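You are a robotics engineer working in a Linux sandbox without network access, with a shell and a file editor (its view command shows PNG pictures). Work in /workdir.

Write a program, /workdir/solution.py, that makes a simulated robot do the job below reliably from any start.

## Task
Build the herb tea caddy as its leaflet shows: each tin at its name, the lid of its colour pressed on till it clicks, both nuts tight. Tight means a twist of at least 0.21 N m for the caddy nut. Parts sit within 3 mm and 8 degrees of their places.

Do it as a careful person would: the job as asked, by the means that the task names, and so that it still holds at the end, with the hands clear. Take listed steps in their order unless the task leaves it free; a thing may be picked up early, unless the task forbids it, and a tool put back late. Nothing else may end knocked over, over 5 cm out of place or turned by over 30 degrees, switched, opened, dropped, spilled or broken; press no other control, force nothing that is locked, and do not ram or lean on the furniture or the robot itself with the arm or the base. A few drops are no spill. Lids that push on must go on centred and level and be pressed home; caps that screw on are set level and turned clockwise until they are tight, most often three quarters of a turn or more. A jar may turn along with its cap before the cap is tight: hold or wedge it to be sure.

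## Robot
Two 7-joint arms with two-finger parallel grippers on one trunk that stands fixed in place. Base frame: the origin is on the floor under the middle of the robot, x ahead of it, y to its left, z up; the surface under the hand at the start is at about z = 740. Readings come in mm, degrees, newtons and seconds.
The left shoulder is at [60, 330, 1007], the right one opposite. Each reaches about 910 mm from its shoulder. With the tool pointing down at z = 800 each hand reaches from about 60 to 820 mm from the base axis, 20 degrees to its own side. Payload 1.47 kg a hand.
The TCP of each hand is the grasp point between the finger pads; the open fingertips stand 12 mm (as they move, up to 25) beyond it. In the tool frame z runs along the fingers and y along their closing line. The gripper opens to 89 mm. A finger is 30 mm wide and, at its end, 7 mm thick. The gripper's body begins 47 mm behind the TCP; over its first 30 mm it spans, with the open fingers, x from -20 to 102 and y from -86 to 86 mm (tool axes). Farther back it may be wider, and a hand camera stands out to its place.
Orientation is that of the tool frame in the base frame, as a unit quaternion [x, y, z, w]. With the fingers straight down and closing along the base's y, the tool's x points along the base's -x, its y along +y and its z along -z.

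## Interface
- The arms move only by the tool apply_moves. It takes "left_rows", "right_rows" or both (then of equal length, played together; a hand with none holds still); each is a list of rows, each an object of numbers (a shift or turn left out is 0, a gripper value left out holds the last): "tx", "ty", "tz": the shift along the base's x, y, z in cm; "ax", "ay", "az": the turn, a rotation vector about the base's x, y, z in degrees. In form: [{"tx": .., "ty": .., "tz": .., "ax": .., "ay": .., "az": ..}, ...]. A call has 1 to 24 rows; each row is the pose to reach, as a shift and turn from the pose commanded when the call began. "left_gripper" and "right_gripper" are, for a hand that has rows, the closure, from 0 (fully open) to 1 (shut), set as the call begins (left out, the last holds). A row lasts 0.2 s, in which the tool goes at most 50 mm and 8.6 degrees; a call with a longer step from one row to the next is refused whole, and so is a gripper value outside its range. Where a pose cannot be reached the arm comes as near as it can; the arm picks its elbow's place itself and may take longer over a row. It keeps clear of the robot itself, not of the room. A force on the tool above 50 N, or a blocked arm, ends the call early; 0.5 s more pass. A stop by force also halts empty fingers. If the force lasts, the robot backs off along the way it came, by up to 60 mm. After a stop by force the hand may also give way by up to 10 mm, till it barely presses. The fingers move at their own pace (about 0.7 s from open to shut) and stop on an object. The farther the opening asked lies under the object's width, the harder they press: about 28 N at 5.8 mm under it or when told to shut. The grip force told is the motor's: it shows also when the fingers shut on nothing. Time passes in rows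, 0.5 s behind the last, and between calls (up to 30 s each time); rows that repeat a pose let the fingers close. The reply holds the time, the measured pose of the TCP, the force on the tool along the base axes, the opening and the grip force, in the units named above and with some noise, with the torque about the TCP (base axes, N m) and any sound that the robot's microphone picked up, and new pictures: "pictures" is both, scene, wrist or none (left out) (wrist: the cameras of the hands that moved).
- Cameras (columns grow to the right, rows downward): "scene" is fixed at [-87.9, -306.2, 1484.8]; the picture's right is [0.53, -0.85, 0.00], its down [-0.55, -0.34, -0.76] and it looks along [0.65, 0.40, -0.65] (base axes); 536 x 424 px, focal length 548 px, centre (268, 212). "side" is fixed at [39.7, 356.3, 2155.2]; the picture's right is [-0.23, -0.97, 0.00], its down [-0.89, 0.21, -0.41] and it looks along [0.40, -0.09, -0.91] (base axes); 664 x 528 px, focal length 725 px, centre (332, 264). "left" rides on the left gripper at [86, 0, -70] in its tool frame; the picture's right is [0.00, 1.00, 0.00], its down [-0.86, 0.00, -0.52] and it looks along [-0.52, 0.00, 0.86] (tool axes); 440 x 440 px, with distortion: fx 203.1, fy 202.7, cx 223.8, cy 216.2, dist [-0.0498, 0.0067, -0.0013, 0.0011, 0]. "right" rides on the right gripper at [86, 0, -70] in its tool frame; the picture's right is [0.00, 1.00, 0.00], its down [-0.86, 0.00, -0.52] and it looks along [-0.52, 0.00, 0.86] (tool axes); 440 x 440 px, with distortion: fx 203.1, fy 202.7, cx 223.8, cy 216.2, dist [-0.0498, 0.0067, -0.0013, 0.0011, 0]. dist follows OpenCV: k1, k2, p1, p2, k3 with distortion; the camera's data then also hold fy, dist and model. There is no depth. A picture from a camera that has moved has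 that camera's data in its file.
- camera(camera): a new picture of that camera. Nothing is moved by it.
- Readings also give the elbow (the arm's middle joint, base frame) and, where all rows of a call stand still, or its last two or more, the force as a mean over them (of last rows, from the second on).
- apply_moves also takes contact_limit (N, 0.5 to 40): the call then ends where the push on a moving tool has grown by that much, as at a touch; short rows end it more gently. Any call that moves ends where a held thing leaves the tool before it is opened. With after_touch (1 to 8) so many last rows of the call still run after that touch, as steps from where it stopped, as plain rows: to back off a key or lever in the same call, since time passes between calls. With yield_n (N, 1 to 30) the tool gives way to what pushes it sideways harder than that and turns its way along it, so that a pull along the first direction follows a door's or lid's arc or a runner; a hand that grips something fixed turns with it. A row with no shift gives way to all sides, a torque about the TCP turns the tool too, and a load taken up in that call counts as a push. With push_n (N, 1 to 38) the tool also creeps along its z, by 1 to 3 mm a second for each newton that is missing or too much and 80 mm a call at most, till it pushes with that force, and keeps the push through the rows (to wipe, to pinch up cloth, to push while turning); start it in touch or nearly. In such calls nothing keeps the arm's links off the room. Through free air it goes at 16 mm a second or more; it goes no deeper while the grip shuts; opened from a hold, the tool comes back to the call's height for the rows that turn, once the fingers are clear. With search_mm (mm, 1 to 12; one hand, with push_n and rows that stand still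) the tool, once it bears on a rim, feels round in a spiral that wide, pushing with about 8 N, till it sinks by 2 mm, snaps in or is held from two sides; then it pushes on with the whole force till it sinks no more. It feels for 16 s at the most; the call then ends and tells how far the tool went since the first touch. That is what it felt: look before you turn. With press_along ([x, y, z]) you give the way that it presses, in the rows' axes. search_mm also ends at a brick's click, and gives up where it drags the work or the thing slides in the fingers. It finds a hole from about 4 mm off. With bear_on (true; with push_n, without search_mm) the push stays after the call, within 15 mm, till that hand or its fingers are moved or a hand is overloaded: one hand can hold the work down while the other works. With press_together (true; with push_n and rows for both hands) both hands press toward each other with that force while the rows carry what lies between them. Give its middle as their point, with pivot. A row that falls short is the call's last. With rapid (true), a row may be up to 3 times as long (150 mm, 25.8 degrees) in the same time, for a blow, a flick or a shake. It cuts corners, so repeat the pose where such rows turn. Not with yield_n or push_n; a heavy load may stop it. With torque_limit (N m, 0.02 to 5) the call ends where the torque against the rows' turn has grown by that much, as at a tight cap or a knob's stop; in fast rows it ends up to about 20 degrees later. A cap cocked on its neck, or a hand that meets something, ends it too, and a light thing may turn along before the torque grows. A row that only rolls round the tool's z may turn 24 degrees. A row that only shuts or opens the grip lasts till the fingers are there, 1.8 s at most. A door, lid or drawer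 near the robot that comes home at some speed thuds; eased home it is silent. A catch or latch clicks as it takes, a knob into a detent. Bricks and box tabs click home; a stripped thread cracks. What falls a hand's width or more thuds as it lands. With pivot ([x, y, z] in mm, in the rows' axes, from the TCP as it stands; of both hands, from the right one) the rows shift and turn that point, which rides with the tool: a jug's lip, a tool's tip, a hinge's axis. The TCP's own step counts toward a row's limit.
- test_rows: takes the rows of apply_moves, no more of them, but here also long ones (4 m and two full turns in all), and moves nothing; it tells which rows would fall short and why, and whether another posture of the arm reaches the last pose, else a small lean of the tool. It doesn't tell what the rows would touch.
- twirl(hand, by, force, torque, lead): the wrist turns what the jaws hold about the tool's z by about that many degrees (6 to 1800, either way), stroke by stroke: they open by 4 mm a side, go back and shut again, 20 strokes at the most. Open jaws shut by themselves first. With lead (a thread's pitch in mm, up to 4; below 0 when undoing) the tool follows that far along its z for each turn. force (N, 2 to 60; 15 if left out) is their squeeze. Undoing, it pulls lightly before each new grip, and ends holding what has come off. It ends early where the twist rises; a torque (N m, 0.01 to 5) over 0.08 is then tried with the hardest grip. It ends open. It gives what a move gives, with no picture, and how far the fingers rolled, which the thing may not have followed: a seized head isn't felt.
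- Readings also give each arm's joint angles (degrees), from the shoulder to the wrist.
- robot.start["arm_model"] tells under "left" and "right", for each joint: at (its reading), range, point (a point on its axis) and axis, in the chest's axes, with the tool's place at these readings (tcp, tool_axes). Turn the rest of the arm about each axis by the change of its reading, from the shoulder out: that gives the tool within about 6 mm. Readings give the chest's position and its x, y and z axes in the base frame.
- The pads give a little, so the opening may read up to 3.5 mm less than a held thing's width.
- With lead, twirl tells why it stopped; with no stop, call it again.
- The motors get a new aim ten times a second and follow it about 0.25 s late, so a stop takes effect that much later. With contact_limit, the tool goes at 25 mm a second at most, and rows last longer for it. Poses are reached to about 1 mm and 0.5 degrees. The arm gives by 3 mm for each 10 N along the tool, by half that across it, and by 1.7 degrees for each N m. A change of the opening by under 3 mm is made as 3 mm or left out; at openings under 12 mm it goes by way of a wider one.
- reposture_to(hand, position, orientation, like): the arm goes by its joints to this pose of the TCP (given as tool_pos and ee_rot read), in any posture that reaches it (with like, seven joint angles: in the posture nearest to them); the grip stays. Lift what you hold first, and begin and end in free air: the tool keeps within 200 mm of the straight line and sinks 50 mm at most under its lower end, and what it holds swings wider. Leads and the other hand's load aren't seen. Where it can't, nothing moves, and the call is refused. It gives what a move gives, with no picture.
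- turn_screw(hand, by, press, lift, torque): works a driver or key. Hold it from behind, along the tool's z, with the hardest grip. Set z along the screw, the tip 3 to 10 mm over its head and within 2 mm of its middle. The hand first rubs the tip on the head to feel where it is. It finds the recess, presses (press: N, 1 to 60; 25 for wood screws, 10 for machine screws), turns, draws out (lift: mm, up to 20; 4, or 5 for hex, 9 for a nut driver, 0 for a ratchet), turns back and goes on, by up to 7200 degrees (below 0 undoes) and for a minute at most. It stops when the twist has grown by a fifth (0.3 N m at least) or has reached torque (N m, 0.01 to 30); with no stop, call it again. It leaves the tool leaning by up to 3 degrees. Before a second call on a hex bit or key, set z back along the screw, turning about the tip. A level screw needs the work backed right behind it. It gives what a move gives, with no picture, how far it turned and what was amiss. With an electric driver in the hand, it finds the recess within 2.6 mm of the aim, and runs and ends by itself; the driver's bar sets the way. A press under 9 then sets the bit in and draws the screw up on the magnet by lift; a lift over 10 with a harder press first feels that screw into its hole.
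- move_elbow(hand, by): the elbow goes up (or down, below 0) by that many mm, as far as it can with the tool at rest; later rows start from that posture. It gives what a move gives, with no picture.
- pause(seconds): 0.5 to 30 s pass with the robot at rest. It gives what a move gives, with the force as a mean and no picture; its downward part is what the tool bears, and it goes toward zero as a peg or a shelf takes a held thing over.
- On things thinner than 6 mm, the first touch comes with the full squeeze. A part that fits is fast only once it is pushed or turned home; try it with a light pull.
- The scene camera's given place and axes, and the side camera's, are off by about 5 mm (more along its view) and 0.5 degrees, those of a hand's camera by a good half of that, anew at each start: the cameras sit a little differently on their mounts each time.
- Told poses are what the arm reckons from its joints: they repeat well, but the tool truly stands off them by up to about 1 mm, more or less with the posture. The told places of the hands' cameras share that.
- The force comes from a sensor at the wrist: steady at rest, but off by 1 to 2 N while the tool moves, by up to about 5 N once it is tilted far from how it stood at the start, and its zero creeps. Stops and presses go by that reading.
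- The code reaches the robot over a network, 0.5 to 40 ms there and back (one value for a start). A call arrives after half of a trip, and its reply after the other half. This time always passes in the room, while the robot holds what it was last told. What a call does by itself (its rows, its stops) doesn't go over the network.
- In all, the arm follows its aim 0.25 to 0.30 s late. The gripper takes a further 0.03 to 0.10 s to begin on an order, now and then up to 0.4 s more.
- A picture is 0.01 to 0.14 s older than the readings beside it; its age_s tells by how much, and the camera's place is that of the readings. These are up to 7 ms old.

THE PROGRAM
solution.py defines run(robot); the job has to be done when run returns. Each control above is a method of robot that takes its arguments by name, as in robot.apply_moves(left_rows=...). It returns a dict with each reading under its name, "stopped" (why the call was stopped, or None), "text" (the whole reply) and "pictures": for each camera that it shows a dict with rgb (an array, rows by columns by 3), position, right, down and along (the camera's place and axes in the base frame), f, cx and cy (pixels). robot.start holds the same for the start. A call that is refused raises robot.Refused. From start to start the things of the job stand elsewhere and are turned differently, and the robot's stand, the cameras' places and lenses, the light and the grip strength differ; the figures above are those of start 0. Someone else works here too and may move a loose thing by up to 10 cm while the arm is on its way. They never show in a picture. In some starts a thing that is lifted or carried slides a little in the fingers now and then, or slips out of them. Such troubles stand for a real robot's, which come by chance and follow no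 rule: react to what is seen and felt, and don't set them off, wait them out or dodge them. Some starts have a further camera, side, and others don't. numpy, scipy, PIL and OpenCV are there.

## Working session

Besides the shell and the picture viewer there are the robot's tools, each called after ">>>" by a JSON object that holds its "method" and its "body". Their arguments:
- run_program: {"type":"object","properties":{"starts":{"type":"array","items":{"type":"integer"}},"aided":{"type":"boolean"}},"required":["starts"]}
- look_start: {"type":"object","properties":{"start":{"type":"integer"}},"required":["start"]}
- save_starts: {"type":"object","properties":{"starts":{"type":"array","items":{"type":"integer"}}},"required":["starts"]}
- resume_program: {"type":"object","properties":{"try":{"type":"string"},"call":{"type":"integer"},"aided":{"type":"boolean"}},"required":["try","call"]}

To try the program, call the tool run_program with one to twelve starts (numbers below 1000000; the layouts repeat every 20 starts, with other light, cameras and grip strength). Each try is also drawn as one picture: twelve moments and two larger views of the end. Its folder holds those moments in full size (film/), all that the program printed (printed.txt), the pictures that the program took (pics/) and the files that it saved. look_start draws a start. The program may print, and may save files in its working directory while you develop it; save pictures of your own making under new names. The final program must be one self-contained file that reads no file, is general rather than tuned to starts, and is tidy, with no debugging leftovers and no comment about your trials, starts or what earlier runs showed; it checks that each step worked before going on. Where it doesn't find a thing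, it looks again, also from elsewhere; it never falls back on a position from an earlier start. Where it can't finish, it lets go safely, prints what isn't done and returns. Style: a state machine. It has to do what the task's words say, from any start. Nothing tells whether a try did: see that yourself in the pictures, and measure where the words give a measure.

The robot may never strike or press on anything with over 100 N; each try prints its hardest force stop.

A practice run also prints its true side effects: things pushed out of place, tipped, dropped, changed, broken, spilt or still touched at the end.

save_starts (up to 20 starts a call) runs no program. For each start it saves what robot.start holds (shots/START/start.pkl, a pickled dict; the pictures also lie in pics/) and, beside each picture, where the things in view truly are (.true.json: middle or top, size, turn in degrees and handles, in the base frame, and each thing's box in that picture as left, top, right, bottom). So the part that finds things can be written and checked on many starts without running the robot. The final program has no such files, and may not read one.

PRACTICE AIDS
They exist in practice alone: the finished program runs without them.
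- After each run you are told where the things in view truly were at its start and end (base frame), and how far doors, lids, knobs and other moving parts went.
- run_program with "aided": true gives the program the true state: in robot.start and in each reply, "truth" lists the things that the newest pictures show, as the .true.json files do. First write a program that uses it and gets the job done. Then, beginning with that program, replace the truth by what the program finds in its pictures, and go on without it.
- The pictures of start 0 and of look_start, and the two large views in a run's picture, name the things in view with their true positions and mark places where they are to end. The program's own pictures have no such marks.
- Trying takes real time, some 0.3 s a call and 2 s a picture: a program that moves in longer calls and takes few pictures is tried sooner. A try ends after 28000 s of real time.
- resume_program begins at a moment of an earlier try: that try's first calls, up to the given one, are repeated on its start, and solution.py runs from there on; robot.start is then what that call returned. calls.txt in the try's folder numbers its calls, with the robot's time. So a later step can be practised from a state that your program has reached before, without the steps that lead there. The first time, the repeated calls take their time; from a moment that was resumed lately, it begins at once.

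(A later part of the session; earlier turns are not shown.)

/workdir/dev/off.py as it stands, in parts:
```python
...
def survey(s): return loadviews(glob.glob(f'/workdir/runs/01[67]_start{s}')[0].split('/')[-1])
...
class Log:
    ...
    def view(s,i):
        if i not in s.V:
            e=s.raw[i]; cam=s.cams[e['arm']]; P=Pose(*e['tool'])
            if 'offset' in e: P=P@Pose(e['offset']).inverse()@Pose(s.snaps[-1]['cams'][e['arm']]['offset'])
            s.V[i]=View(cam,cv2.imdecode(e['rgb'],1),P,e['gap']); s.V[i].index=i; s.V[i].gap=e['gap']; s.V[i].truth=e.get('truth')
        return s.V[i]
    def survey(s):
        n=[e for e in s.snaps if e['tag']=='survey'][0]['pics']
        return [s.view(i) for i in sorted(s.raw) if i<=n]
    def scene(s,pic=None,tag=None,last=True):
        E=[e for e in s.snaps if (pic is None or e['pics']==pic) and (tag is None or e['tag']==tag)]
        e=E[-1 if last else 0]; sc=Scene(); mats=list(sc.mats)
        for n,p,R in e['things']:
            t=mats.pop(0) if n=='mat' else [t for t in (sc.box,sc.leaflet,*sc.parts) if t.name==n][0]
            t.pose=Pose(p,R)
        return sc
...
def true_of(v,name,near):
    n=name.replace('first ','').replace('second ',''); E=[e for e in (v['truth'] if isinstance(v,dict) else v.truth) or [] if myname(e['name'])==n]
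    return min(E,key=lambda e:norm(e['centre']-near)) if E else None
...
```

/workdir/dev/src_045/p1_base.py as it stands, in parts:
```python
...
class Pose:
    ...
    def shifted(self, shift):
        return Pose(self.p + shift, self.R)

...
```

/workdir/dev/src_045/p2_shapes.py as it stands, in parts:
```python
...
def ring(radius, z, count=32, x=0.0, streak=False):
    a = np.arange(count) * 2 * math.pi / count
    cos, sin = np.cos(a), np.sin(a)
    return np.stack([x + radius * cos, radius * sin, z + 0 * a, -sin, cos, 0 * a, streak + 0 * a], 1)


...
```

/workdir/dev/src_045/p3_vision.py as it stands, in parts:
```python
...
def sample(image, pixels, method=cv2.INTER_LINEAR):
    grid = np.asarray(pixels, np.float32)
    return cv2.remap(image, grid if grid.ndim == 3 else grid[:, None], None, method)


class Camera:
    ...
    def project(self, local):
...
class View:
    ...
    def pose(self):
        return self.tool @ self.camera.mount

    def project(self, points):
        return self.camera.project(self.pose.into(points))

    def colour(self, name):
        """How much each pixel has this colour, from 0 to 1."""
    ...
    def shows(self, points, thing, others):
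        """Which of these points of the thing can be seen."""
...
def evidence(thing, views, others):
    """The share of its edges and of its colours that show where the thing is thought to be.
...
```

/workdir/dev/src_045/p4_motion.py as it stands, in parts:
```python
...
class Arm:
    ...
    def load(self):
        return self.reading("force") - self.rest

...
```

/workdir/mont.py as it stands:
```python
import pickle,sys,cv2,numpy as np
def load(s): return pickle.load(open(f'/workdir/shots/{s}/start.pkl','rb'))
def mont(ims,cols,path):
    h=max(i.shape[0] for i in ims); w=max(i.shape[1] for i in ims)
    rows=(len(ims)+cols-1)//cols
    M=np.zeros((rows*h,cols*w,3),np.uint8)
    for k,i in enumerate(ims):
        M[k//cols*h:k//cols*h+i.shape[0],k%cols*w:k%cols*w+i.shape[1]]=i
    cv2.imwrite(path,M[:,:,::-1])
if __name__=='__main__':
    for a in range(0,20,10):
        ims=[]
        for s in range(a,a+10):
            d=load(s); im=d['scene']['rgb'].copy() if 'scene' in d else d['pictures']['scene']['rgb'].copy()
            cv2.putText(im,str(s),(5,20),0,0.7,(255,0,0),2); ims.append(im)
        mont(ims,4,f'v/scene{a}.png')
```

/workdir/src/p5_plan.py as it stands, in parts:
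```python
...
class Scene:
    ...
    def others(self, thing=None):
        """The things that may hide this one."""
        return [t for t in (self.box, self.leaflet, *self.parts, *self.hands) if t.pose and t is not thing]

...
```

View /tmp/a.png

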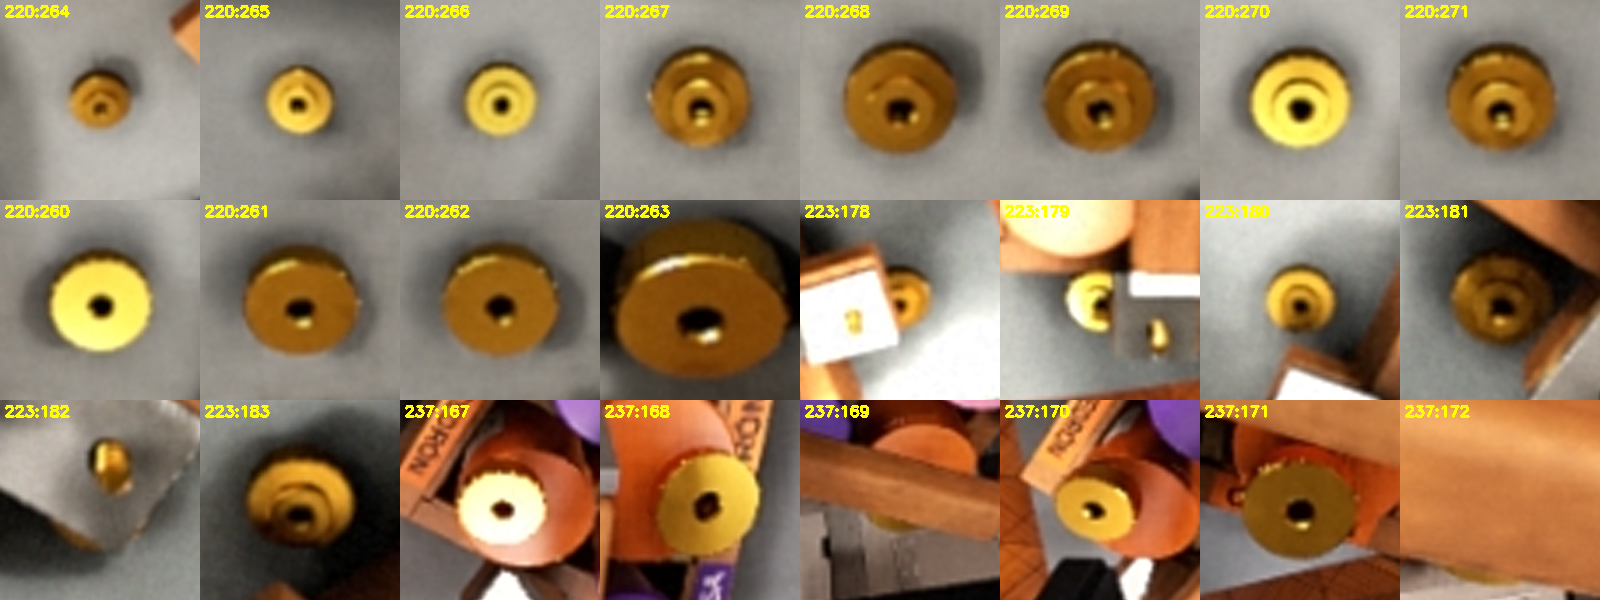

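```bash
cd /workdir && export OMP_NUM_THREADS=1 OPENBLAS_NUM_THREADS=1 && cat > /tmp/n2.py <<'EOF'
exec(open('/workdir/dev/off.py').read())
def stat(part, view, others):
    body = part.shape.solids[0]
    face = part.pose.shifted(-part.pose.z * 2 * body.half[2] * (part.tilt > 90))
    rings = np.array([face.out(ring(body.half[0] - inward, 0, 24)[:, :3]) for inward in range(8, 0, -1)])
    seen = view.shows(rings[-1], part, others)
    if seen.sum() < 16: return None
    light = sample(view.image, view.project(rings))[:, seen].sum(2) + 1
    a=np.percentile((np.minimum.accumulate(light) / light).min(0), 20)
    b=np.percentile((np.minimum.accumulate(light[:-1]) / light[:-1]).min(0), 30)
    l=light[1:-1]; c=np.median(l.min(0)/l.max(0))
    return a,b,c
for run in sorted(glob.glob('/workdir/runs/04[345]_*')):
    try: L=Log(run.split('/')[-1])
    except Exception as e: continue
    out=[]
    for k,e in enumerate(L.snaps):
        if e['tag'].startswith('refit') and 'nut' in e['tag'] and L.raw[e['pics']]['state'][0]=='locate' and (k+1==len(L.snaps) or L.snaps[k+1]['tag']!=e['tag']):
            sc=L.scene(pic=e['pics'],tag=e['tag']); t=[p for p in sc.parts if p.name==e['tag'][6:]][0]
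            if abs(t.tilt-90)<60 or t.pose.p[2]>790: continue
            s=stat(t,L.view(e['pics']),sc.others(t))
            if s: out.append('%d%s:%.2f/%.2f/%.2f'%(e['pics'],'U' if t.tilt>90 else '',*s))
    print(run[-12:],' '.join(out))
EOF
python /tmp/n2.py
```

```text
043_start148 117:0.81/0.87/0.90 121:0.93/0.95/0.97
043_start149 152:0.76/0.88/0.93 156:0.84/0.95/0.96
043_start151 127:0.98/0.98/0.97 134U:0.56/0.61/0.77 142:0.91/0.95/0.94 146:0.98/0.98/0.98 151:0.97/0.98/0.97
043_start154 126:0.93/0.97/0.95 130:0.94/0.95/0.95
043_start155 130:0.77/0.93/0.95 134:0.83/0.91/0.93
043_start157 114:0.92/0.93/0.94 118:0.89/0.91/0.92
043_start158 108:0.96/0.97/0.94 112:0.97/0.98/0.98
043_start159 121:0.97/0.97/0.97 125:0.95/0.96/0.96
044_start200 
044_start201 
044_start203 24:0.90/0.93/0.95
044_start204 
044_start207 
044_start215 
044_start216 
044_start217 24:0.97/0.99/0.97
045_start220 255:0.96/0.97/0.96 262:0.91/0.96/0.96 271U:0.78/0.83/0.79 277U:0.72/0.75/0.76 285:0.78/0.89/0.93 289:0.78/0.86/0.94
045_start221 189:0.78/0.83/0.92 193:0.98/0.98/0.98 200:0.97/0.97/0.98
045_start223 176:0.99/0.99/0.99 183U:0.58/0.66/0.66 214:0.99/0.99/0.99
045_start224 174:0.99/0.99/0.97 218:0.99/0.99/0.98 223:0.98/0.99/0.98
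045_start225 
045_start227 163:0.97/0.98/0.95 167:0.87/0.94/0.95
045_start235 150:0.76/0.89/0.95 168U:0.49/0.59/0.82 175:0.92/0.93/0.93 179:0.83/0.93/0.94
045_start237 158:0.92/0.97/0.92 163:0.90/0.91/0.94 185:0.86/0.94/0.95
```

```bash
cd /workdir && export OMP_NUM_THREADS=1 OPENBLAS_NUM_THREADS=1 && sed -e "s/'nut' in e\['tag'\]/'lid' in e['tag']/; s/04\[345\]_/0[34]*_/" /tmp/n2.py > /tmp/n3.py && python - <<'EOF'
s=open('/tmp/n3.py').read()
s=s.replace("""            if s: out.append('%d%s:%.2f/%.2f/%.2f'%(e['pics'],'U' if t.tilt>90 else '',*s))
    print(run[-12:],' '.join(out))""","""            q=true_of(L.raw[e['pics']],t.name,t.middle) if L.raw[e['pics']].get('truth') else None
            if s and q: ALL.append((q['tilt']>90,*s,run[-12:],e['pics'],t.name))""")
s=s.replace("for run in","ALL=[]\nfor run in",1)
s+='''
for up in (False,True):
    A=[a for a in ALL if a[0]==up]; X=np.array([a[1:4] for a in A]); print(up,len(A)); np.set_printoptions(precision=2); print(np.percentile(X,[0,1,5,50,95,99,100],axis=0))
    print([(round(a[1],2),round(a[3],2),*a[4:]) for a in sorted(A,key=lambda a:a[3]*(-1 if up else 1))[:8]])
'''
open('/tmp/n3.py','w').write(s)
EOF
python /tmp/n3.py 2>&1 | tail -30
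```

```text
False 349
[[0.76 0.8  0.87]
 [0.8  0.85 0.9 ]
 [0.84 0.87 0.92]
 [0.95 0.96 0.96]
 [0.99 1.   0.98]
 [1.   1.   0.99]
 [1.   1.   0.99]]
[(np.float32(0.76), np.float32(0.87), '042_start111', 105, 'purple lid'), (np.float32(1.0), np.float32(0.88), '037_start113', 94, 'blue lid'), (np.float32(1.0), np.float32(0.88), '/032_start69', 299, 'blue lid'), (np.float32(0.82), np.float32(0.89), '043_start151', 75, 'green lid'), (np.float32(0.8), np.float32(0.9), '037_start114', 77, 'green lid'), (np.float32(1.0), np.float32(0.9), '044_start203', 171, 'blue lid'), (np.float32(1.0), np.float32(0.91), '045_start221', 156, 'blue lid'), (np.float32(0.87), np.float32(0.91), '036_start110', 76, 'green lid')]
True 23
[[0.12 0.17 0.39]
 [0.13 0.19 0.39]
 [0.15 0.25 0.4 ]
 [0.3  0.39 0.54]
 [0.52 0.59 0.74]
 [0.56 0.64 0.75]
 [0.57 0.66 0.75]]
[(np.float32(0.43), np.float32(0.75), '/032_start40', 242, 'yellow lid'), (np.float32(0.42), np.float32(0.75), '/032_start40', 235, 'yellow lid'), (np.float32(0.57), np.float32(0.71), '/032_start69', 178, 'yellow lid'), (np.float32(0.5), np.float32(0.7), '044_start200', 149, 'yellow lid'), (np.float32(0.3), np.float32(0.67), '/032_start69', 285, 'blue lid'), (np.float32(0.52), np.float32(0.62), '044_start215', 156, 'pink lid'), (np.float32(0.3), np.float32(0.61), '/032_start69', 292, 'blue lid'), (np.float32(0.43), np.float32(0.57), '/032_start69', 244, 'purple lid')]
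```

```bash
cd /workdir && for s in 220 221 223 224 227 235 237; do echo == $s; grep -B3 -A1 "NEARMISS" runs/045_start$s/printed.txt | grep -v "true box\|refit box\|^--\|  #" | cut -c1-150; done; cat dev/mk3.py dev/s3.py dev/v3.py
```

```text
== 220
    find first cross divider e0.63 c0.66 [474.9 175.8 794.6|112.6/157.1] 24s
        NEAR true cross divider at box [ 54.6 183.3 -28.7] tilt 90 yaw -88 NEARMISS
        oracle [569.2 430.2 760.9|-88.1/93.1] e0.86 c0.37
    find handle e0.53 c0.98 [635.9 261.4 799.1|-93.8/119.9] 20s
        NEAR true handle at box [340.1 208.2 -32.7] tilt 102 yaw -116 NEARMISS
        oracle [850.9 523.7 749.1|-116.3/102.5] e0.74 c0.57
    find handle e0.47 c0.84 [504.2 107.1 748.4|21.1/103.8] 25s
        NEAR true handle at box [ -89.5 -101.1   -8.7] tilt 180 yaw -160 NEARMISS
        oracle [502.7 114.9 742.4|-159.9/179.3] e0.67 c0.77
== 221
    find blue lid e0.86 c0.94 [557.8 128.6 752.8|-0.3/5.2] 10s
        NEAR true blue lid at box [ 29.2 108.6 -42.7] tilt 180 yaw -128 NEARMISS
        oracle [557.4 127.5 740.2|-150.0/178.4] e0.85 c0.95
== 223
    find pink tin NONE 28s
        NEAR true pink tin at box [ 662.1  867.9 -766.7] tilt 90 yaw 158 NEARMISS
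        oracle [-243.4 -456.8 23.1|-30.2/86.2] e0.34 c0.50
    find blue lid NONE 28s
        NEAR true blue lid at box [-141.6 -247.2  -25.7] tilt 91 yaw -86 NEARMISS
        oracle [750.0 457.1 764.2|97.6/93.4] e0.76 c0.79
    find handle e0.59 c0.77 [655.3 225.3 788.7|174.8/96.5] 28s
        NEAR true handle at box [ -98.  -360.1   -8.7] tilt 0 yaw 114 NEARMISS
        oracle [722.0 577.6 821.7|113.2/0.3] e0.74 c0.24
    find handle e0.69 c0.83 [575.0 356.6 796.2|150.0/118.7] 22s
        NEAR true handle at box [ -97.  -360.3   -8.7] tilt 0 yaw 114 NEARMISS
        oracle [722.4 577.6 822.0|113.7/0.3] e0.82 c0.39
== 224
    find second cross divider e0.83 c0.85 [589.9 197.0 825.6|79.5/13.0] 20s
        NEAR true cross divider at box [-37.3   6.3  18.3] tilt 1 yaw 80 NEARMISS
        oracle [589.8 197.0 826.0|79.4/1.3] e0.90 c0.77
    find blue lid e0.86 c0.91 [698.0 391.5 751.4|0.5/2.8] 12s
        NEAR true blue lid at box [-114.5 -201.5  -42.7] tilt 180 yaw 50 NEARMISS
        oracle [697.6 391.7 739.7|-30.0/178.6] e0.80 c0.94
    find blue lid e0.87 c0.93 [697.7 391.5 751.2|-37.2/1.9] 9s
        NEAR true blue lid at box [-114.7 -201.1  -42.7] tilt 180 yaw 50 NEARMISS
        oracle [697.1 392.1 739.4|150.0/177.1] e0.72 c0.96
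== 227
    find yellow tin e0.42 c0.72 [466.2 -33.8 753.5|-40.2/108.0] 27s
        NEAR true yellow tin at box [-474.3 -148.7 -759.7] tilt 0 yaw -142 NEARMISS
        oracle [468.3 765.1 60.0|0.0/4.7] e0.08 c0.00
    find yellow tin e0.65 c0.56 [641.5 400.7 814.4|86.8/87.9] 9s
        NEAR true yellow tin at box [-470.7 -149.8 -759.7] tilt 0 yaw -142 NEARMISS
        oracle [467.0 764.8 59.9|-0.0/3.1] e0.27 c0.29
    find yellow tin e0.64 c0.57 [641.4 400.8 814.5|-79.6/90.6] 10s
        NEAR true yellow tin at box [-471.3 -150.  -759.7] tilt 0 yaw -142 NEARMISS
        oracle [467.6 764.8 59.9|0.0/2.9] e0.24 c0.25
    find yellow tin e0.60 c0.55 [600.7 321.5 833.3|143.9/74.4] 11s
        NEAR true yellow tin at box [-470.3 -150.4 -759.7] tilt 0 yaw -142 NEARMISS
        oracle [467.2 765.2 59.9|-0.0/1.4] e0.28 c0.24
== 235
== 237
    find orange tin e0.58 c0.96 [400.4 426.2 778.1|-162.2/112.5] 46s
        NEAR true orange tin at box [ 57.1 -30.6  10.3] tilt 54 yaw -19 NEARMISS
        oracle [478.0 190.2 817.3|-9.5/54.3] e0.70 c0.75
# collect the first search after each drop or slip into one light file
exec(open('/workdir/dev/off.py').read())
import os
out=pickle.load(open('/workdir/dev/near.pkl','rb')) if os.path.exists('/workdir/dev/near.pkl') else {}
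for run in sorted(glob.glob(f'/workdir/runs/{sys.argv[1]}*')):
    if not os.path.exists(run+'/log.pkl'): continue
    L=Log(run.split('/')[-1]); last=None; outline=Mosaic(L.survey()[:11],[],(AREA[0],np.maximum(AREA[1],BACK_AREA[1])),3.0).table_outline()
    for k,e in enumerate(L.L):
        if e['kind']=='snap' and e['tag'] in ('carry','lift','aim'): last=None
        if e['kind']!='near' or last==e['name']: continue
        last=e['name']; s=L.L[k+1]; after=[q for q in L.L[k+1:] if q['kind']=='snap' and q['tag']=='search'][0]
        truth=[q for i in e['views'] for q in L.raw[i]['truth'] or [] if myname(q['name'])==e['name'].replace('first ','').replace('second ','')]
        truth=[q for q in truth if not any(n.split()[1:]==e['name'].split()[1:] and 'cross' in n and norm(p-R[:,2]*18.25-q['centre'])<5 for n,p,R in s['things'])]
        out[f"{L.start}:{e['views'][0]-1}"]=dict(e,outline=outline,things=s['things'],cams=L.snaps[-1]['cams'],raw=[L.raw[i] for i in e['views']],truth=min(truth,key=lambda q:norm(q['centre']-e['centre'])) if truth else None,
             after=[(p,R) for n,p,R in after['things'] if n==e['name']])
pickle.dump(out,open('/workdir/dev/near.pkl','wb')); print(len(out))
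exec(open('/workdir/dev/off.py').read())
import os,re
D=pickle.load(open('/workdir/dev/near.pkl','rb')); ST=pickle.load(open('/workdir/shots/0/start.pkl','rb'))
def mid(t): return t.pose.p - t.pose.z * t.shape.height / 2
def case(key):
    e=D[key]; cams={}
    for n,c in e['cams'].items():
        cam=Camera(dict(ST['pictures'][n],f=c['focal'][0],fy=c['focal'][1],cx=c['centre'][0],cy=c['centre'][1],dist=c['dist']),Pose()); cam.mount,cam.balance=Pose(*c['mount']),c['balance']; cams[n]=cam
    V=[View(cams[r['arm']],cv2.imdecode(r['rgb'],1),Pose(*r['tool']),r['gap']) for r in e['raw']]
    sc=Scene(); sc.outline=e['outline']; mats=list(sc.mats); named={t.name:t for t in (sc.box,sc.leaflet,*sc.parts)}
    for n,p,R in e['things']: (mats.pop(0) if n=='mat' else named[n]).pose=Pose(p,R)
    for n in e['seats']: named[n].seat=sc.box.pose.inverse()@named[n].pose
    part=named[e['name']]; part.disturbed=True; part.troubles=1
    return e,sc,part,V
def where(e):
    box=[Pose(p,R) for n,p,R in e['things'] if n=='box'][0]
    c=np.array(e['truth']['centre'],float) if e['truth'] else e['after'][0][0] if e['after'] else None
    return None if c is None else box.into(c)
def on_box(e):
    q=where(e); return q is not None and abs(q[0])<140 and abs(q[1])<80 and q[2]>-40
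if __name__=='__main__' and len(sys.argv)>2:
    keys=[k for k,e in D.items() if re.search(sys.argv[2],k+' '+e['name']+(' ON' if on_box(e) else ' OFF')) and not (where(e) is not None and where(e)[2]<-100)]
    if sys.argv[1]!='-': keys=keys[int(sys.argv[1])::2]
    for k in keys:
        e,sc,part,V=case(k); t=time.time(); ok=sc.find_near(part,V,e['centre']); t=time.time()-t; q=e['truth']; o=sc.others(part)
        ref=part.at(Pose(*e['after'][0])) if e['after'] else None
        c,tilt=(np.array(q['centre'],float),q['tilt']) if q else (mid(ref),ref.tilt) if ref else (0*UP,0)
        good=ok and norm(mid(part)-c)<5 and abs(part.tilt-tilt)<12
        print('%-8s %-20s %s t%-3d ref %s | %s %s %.0fs'%(k,e['name'],sc.box.pose.into(c).round(),tilt,'%.2f'%merit(ref,V,o) if ref else '-','ok  ' if good else 'BAD ' if ok else 'NONE',
              'd%.0f t%.0f e%.2f c%.2f'%(norm(mid(part)-c),part.tilt,*evidence(part,V,o)) if ok else '',t),flush=True)
# v3.py KEY... : whole search views with the found pose (red) and the reference pose (green)
import sys; keys=sys.argv[1:]; sys.argv=sys.argv[:1]
exec(open('/workdir/dev/s3.py').read())
ims=[]
for k in keys:
    e,sc,part,V=case(k); ok=sc.find_near(part,V,e['centre']); ref=part.at(Pose(*e['after'][0])) if e['after'] else None
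    print(k,ok,ps(part.pose),ok and evidence(part,V,sc.others(part)),ref and evidence(ref,V,sc.others(part)))
    for v in V:
        im=v.rgb.copy()
        for t,c in ((ref,(0,255,0)),(part if ok else None,(255,0,255))):
            if t:
                for u in v.project(visible_marks(t,v,sc.others(part))[:,:3]): cv2.circle(im,(int(u[0]*16),int(u[1]*16)),10,c,-1,cv2.LINE_AA,4)
        cv2.putText(im,k,(4,16),0,0.55,(255,255,0),2); ims.append(im[:360])
mont(ims,3,'/tmp/a.png')
```

```bash
cd /workdir && export OMP_NUM_THREADS=1 OPENBLAS_NUM_THREADS=1 && W=200 ./lg 045_start223 'LOCATE: handle' 60 | grep -v "true box\|^#" | head -40; grep "find handle\|find mat" runs/045_start223/printed.txt | head -3; python dev/mk3.py 045 && python - <<'EOF'
import pickle
D=pickle.load(open('/workdir/dev/near.pkl','rb'))
print([(k,e['name']) for k,e in D.items() if int(k.split(':')[0])>=220])
EOF
```

```text
LOCATE: handle  (t 1564)
plan handle right tool [397.9 151.0 764.9|92.8/1.1] tw218 slack128 pitch94 gap36 spot None 1.2s
refit handle v165(5) FAIL e0.03 c0.00 d[0. 0. 0.] r[0. 0. 0.] -> [387.5 204.2 746.4|-87.2/93.7]
true handle d[-293.7 -371.7  -31.9] tilt94(0) yaw-21.2 MISS
refit handle v165(1) FAIL e0.03 c0.00 d[0. 0. 0.] r[0. 0. 0.] -> [387.5 204.2 746.4|-87.2/93.7]
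true handle d[-293.7 -371.7  -31.9] tilt94(0) yaw-21.2 MISS
!!TROUBLE it is not where it was
handle: it is not where it was
RECOVER: handle  (t 1582)
SEARCH: handle  (t 1583)
refit box v168(3) ok e0.97 c0.71 d[-0.2 -0.1  0. ] r[ 0.   0.  -0.1] -> [556.9 243.3 789.7|169.0/0.0]
find handle e0.59 c0.77 [655.3 225.3 788.7|174.8/96.5] 28s
NEAR true handle at box [ -98.  -360.1   -8.7] tilt 0 yaw 114 NEARMISS
oracle [722.0 577.6 821.7|113.2/0.3] e0.74 c0.24
SEARCH: handle  (t 1613)
refit box v171(3) ok e0.77 c0.56 d[-0.2  0.1  0. ] r[-0.   0.  -0.2] -> [556.7 243.5 789.7|168.8/0.0]
find handle e0.69 c0.83 [575.0 356.6 796.2|150.0/118.7] 22s
NEAR true handle at box [ -97.  -360.3   -8.7] tilt 0 yaw 114 NEARMISS
oracle [722.4 577.6 822.0|113.7/0.3] e0.82 c0.39
LOCATE: handle  (t 1660)
plan handle left tool [720.3 576.7 828.8|-66.3/6.7] tw93 slack41 pitch7 gap38 spot None 0.0s
refit handle v172(4) ok e0.92 c0.47 d[-0.3 -0.1  0.1] r[ 0.1 -0.3 -0.1] -> [722.1 577.5 822.0|113.6/0.1]
true handle d[ 0.1 -0.6  0. ] tilt0(0) yaw-0.4 
refit handle v172(1) ok e0.92 c0.47 d[-0.  0. -0.] r[ 0. -0. -0.] -> [722.1 577.5 822.3|113.6/0.1]
true handle d[ 0.1 -0.6  0.3] tilt0(0) yaw-0.4 
PICK: handle  (t 1691)
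refit handle v173(5) ok e0.85 c0.30 d[-0.3  0.  -0. ] r[-0.  -0.2 -0. ] -> [721.8 577.5 822.2|113.5/0.3]
true handle d[-0.  -0.6  0.2] tilt0(0) yaw-0.5 
refit handle v173(1) ok e0.85 c0.24 d[-0.2  0.1 -0. ] r[-0. -0.  0.] -> [721.6 577.6 822.5|113.5/0.3]
true handle d[-0.2 -0.5  0.5] tilt0(0) yaw-0.5 
LIFT: handle  (t 1698)
    find handle e0.82 c0.51 [722.4 577.8 822.2|113.5/0.3] 3s
    find mat e0.89 c0.52 [574.8 508.5 748.8|-0.9/0.1] 1s
    find mat e0.71 c0.56 [583.6 -98.0 750.4|0.2/0.6] 1s
143
[('220:20', 'first cross divider'), ('220:41', 'pink tin'), ('220:69', 'orange tin'), ('220:83', 'purple tin'), ('220:95', 'purple tin'), ('220:131', 'orange lid'), ('220:165', 'blue lid'), ('220:205', 'handle'), ('220:234', 'handle'), ('220:241', 'handle'), ('220:256', 'first nut'), ('220:263', 'first nut'), ('221:20', 'first cross divider'), ('221:37', 'second cross divider'), ('221:50', 'pink tin'), ('221:80', 'orange tin'), ('221:106', 'pink lid'), ('221:126', 'green lid'), ('221:157', 'blue lid'), ('221:194', 'second nut'), ('223:16', 'long divider'), ('223:26', 'first cross divider'), ('223:45', 'pink tin'), ('223:55', 'green tin'), ('223:83', 'purple tin'), ('223:115', 'yellow lid'), ('223:137', 'blue lid'), ('223:165', 'handle'), ('223:177', 'first nut'), ('224:16', 'long divider'), ('224:30', 'second cross divider'), ('224:39', 'pink tin'), ('224:76', 'blue tin'), ('224:94', 'yellow lid'), ('224:108', 'purple lid'), ('224:127', 'blue lid'), ('224:166', 'handle'), ('224:175', 'first nut'), ('224:219', 'second nut'), ('225:16', 'long divider'), ('225:26', 'first cross divider'), ('225:41', 'second cross divider'), ('225:59', 'green tin'), ('225:72', 'yellow tin'), ('225:104', 'pink lid'), ('227:20', 'first cross divider'), ('227:58', 'green tin'), ('227:76', 'yellow tin'),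 ('227:91', 'yellow tin'), ('227:105', 'orange tin'), ('227:115', 'orange tin'), ('235:32', 'pink tin'), ('235:133', 'handle'), ('235:151', 'first nut'), ('237:16', 'long divider'), ('237:50', 'yellow tin'), ('237:61', 'orange tin'), ('237:94', 'green lid'), ('237:108', 'yellow lid'), ('237:159', 'first nut'), ('237:164', 'first nut')]
```

```bash
cd /workdir && export OMP_NUM_THREADS=1 OPENBLAS_NUM_THREADS=1 && grep -n "find handle\|find blue lid" runs/045_start223/printed.txt | cut -c1-120; cat > /tmp/n4.py <<'EOF'
exec(open('/workdir/dev/off.py').read())
ims=[]
for run in sorted(glob.glob('/workdir/runs/04[035]_*')):
    try: L=Log(run.split('/')[-1])
    except Exception as e: continue
    for k,e in enumerate(L.snaps):
        if e['tag']=='refit handle' and L.raw[e['pics']]['state'][0]=='locate':
            sc=L.scene(pic=e['pics'],tag=e['tag']); t=[p for p in sc.parts if p.name=='handle'][0]
            if t.tilt>30: continue
            v=L.view(e['pics']); v.colour('wood'); P=t.pose.out(t.shape.spots[0][1]); P=P[v.shows(P,t,sc.others(t))]
            u=v.project(P); h,s,val=(sample(m,u).ravel() for m in v.maps['hsv'])
            S=L.survey(); 
            print(run[-12:],'hue',np.percentile(h,[10,50,90]).round(),'sat',(np.percentile(s,[10,50,90])*100).round(),'val',np.percentile(val,[10,50,90]).round(),'c%.2f'%evidence(t,[v],sc.others(t))[1], 'survey c%.2f'%evidence(t,S,sc.others(t))[1])
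            im=cv2.resize(v.rgb,(220,220)); cv2.putText(im,run[-3:],(4,16),0,0.5,(255,255,0),2); ims.append(im)
            break
mont(ims,7,'/tmp/a.png')
EOF
python /tmp/n4.py
```

```text
30:    find blue lid e0.78 c0.96 [546.4 -224.6 770.5|-0.1/0.5] 2s
39:    find blue lid e0.90 c0.95 [546.2 -225.5 763.0|0.0/0.3] 2s
49:    find handle e0.82 c0.51 [722.4 577.8 822.2|113.5/0.3] 3s
1186:    find blue lid NONE 28s
1196:    find blue lid e0.82 c0.92 [749.7 459.3 764.3|-86.0/89.9] 11s
1197:    find handle e0.45 c1.00 [387.5 204.2 746.4|-87.2/93.7] 23s
1396:    find handle e0.59 c0.77 [655.3 225.3 788.7|174.8/96.5] 28s
1408:    find handle e0.69 c0.83 [575.0 356.6 796.2|150.0/118.7] 22s
040_start140 hue [23. 28. 36.] sat [ 5. 40. 59.] val [ 81. 136. 197.] c0.61 survey c0.63
040_start141 hue [ 28.  34. 181.] sat [ 3. 37. 50.] val [154. 178. 245.] c0.60 survey c0.62
040_start142 hue [23. 26. 31.] sat [14. 40. 66.] val [ 87. 125. 203.] c0.71 survey c0.54
040_start143 hue [22. 29. 33.] sat [ 7. 36. 57.] val [130. 152. 226.] c0.58 survey c0.54
040_start144 hue [20. 27. 33.] sat [ 9. 37. 52.] val [113. 142. 230.] c0.56 survey c0.57
040_start146 hue [ 25.  31. 130.] sat [ 8. 38. 72.] val [ 95. 123. 227.] c0.54 survey c0.54
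040_start147 hue [31. 42. 51.] sat [10. 35. 42.] val [177. 206. 260.] c0.29 survey c0.53
043_start148 hue [28. 32. 42.] sat [ 5. 41. 51.] val [123. 156. 231.] c0.64 survey c0.63
043_start149 hue [29. 34. 76.] sat [ 5. 38. 49.] val [145. 172. 250.] c0.63 survey c0.57
043_start151 hue [22. 29. 37.] sat [ 7. 43. 55.] val [134. 156. 233.] c0.73 survey c0.67
043_start154 hue [30. 32. 38.] sat [ 7. 41. 49.] val [134. 192. 253.] c0.66 survey c0.61
043_start155 hue [25. 36. 43.] sat [ 3. 38. 47.] val [169. 204. 259.] c0.46 survey c0.59
043_start157 hue [ 29.  35. 168.] sat [ 3. 33. 45.] val [132. 196. 247.] c0.46 survey c0.59
043_start158 hue [28. 34. 64.] sat [ 6. 38. 51.] val [139. 167. 243.] c0.63 survey c0.62
043_start159 hue [ 29.  35. 224.] sat [ 7. 37. 49.] val [145. 172. 230.] c0.57 survey c0.61
045_start220 hue [ 25.  32. 143.] sat [ 5. 33. 53.] val [117. 164. 235.] c0.52 survey c0.56
045_start221 hue [25. 30. 35.] sat [ 8. 46. 55.] val [142. 179. 251.] c0.70 survey c0.64
045_start223 hue [23. 30. 43.] sat [ 5. 36. 51.] val [151. 196. 253.] c0.47 survey c0.50
045_start224 hue [ 26.  31. 169.] sat [ 4. 41. 55.] val [110. 149. 209.] c0.60 survey c0.56
045_start227 hue [29. 31. 76.] sat [11. 45. 54.] val [125. 156. 231.] c0.80 survey c0.64
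045_start235 hue [ 28.  33. 283.] sat [ 3. 41. 47.] val [135. 175. 235.] c0.64 survey c0.63
045_start237 hue [30. 33. 37.] sat [ 6. 38. 47.] val [145. 176. 247.] c0.65 survey c0.65
```

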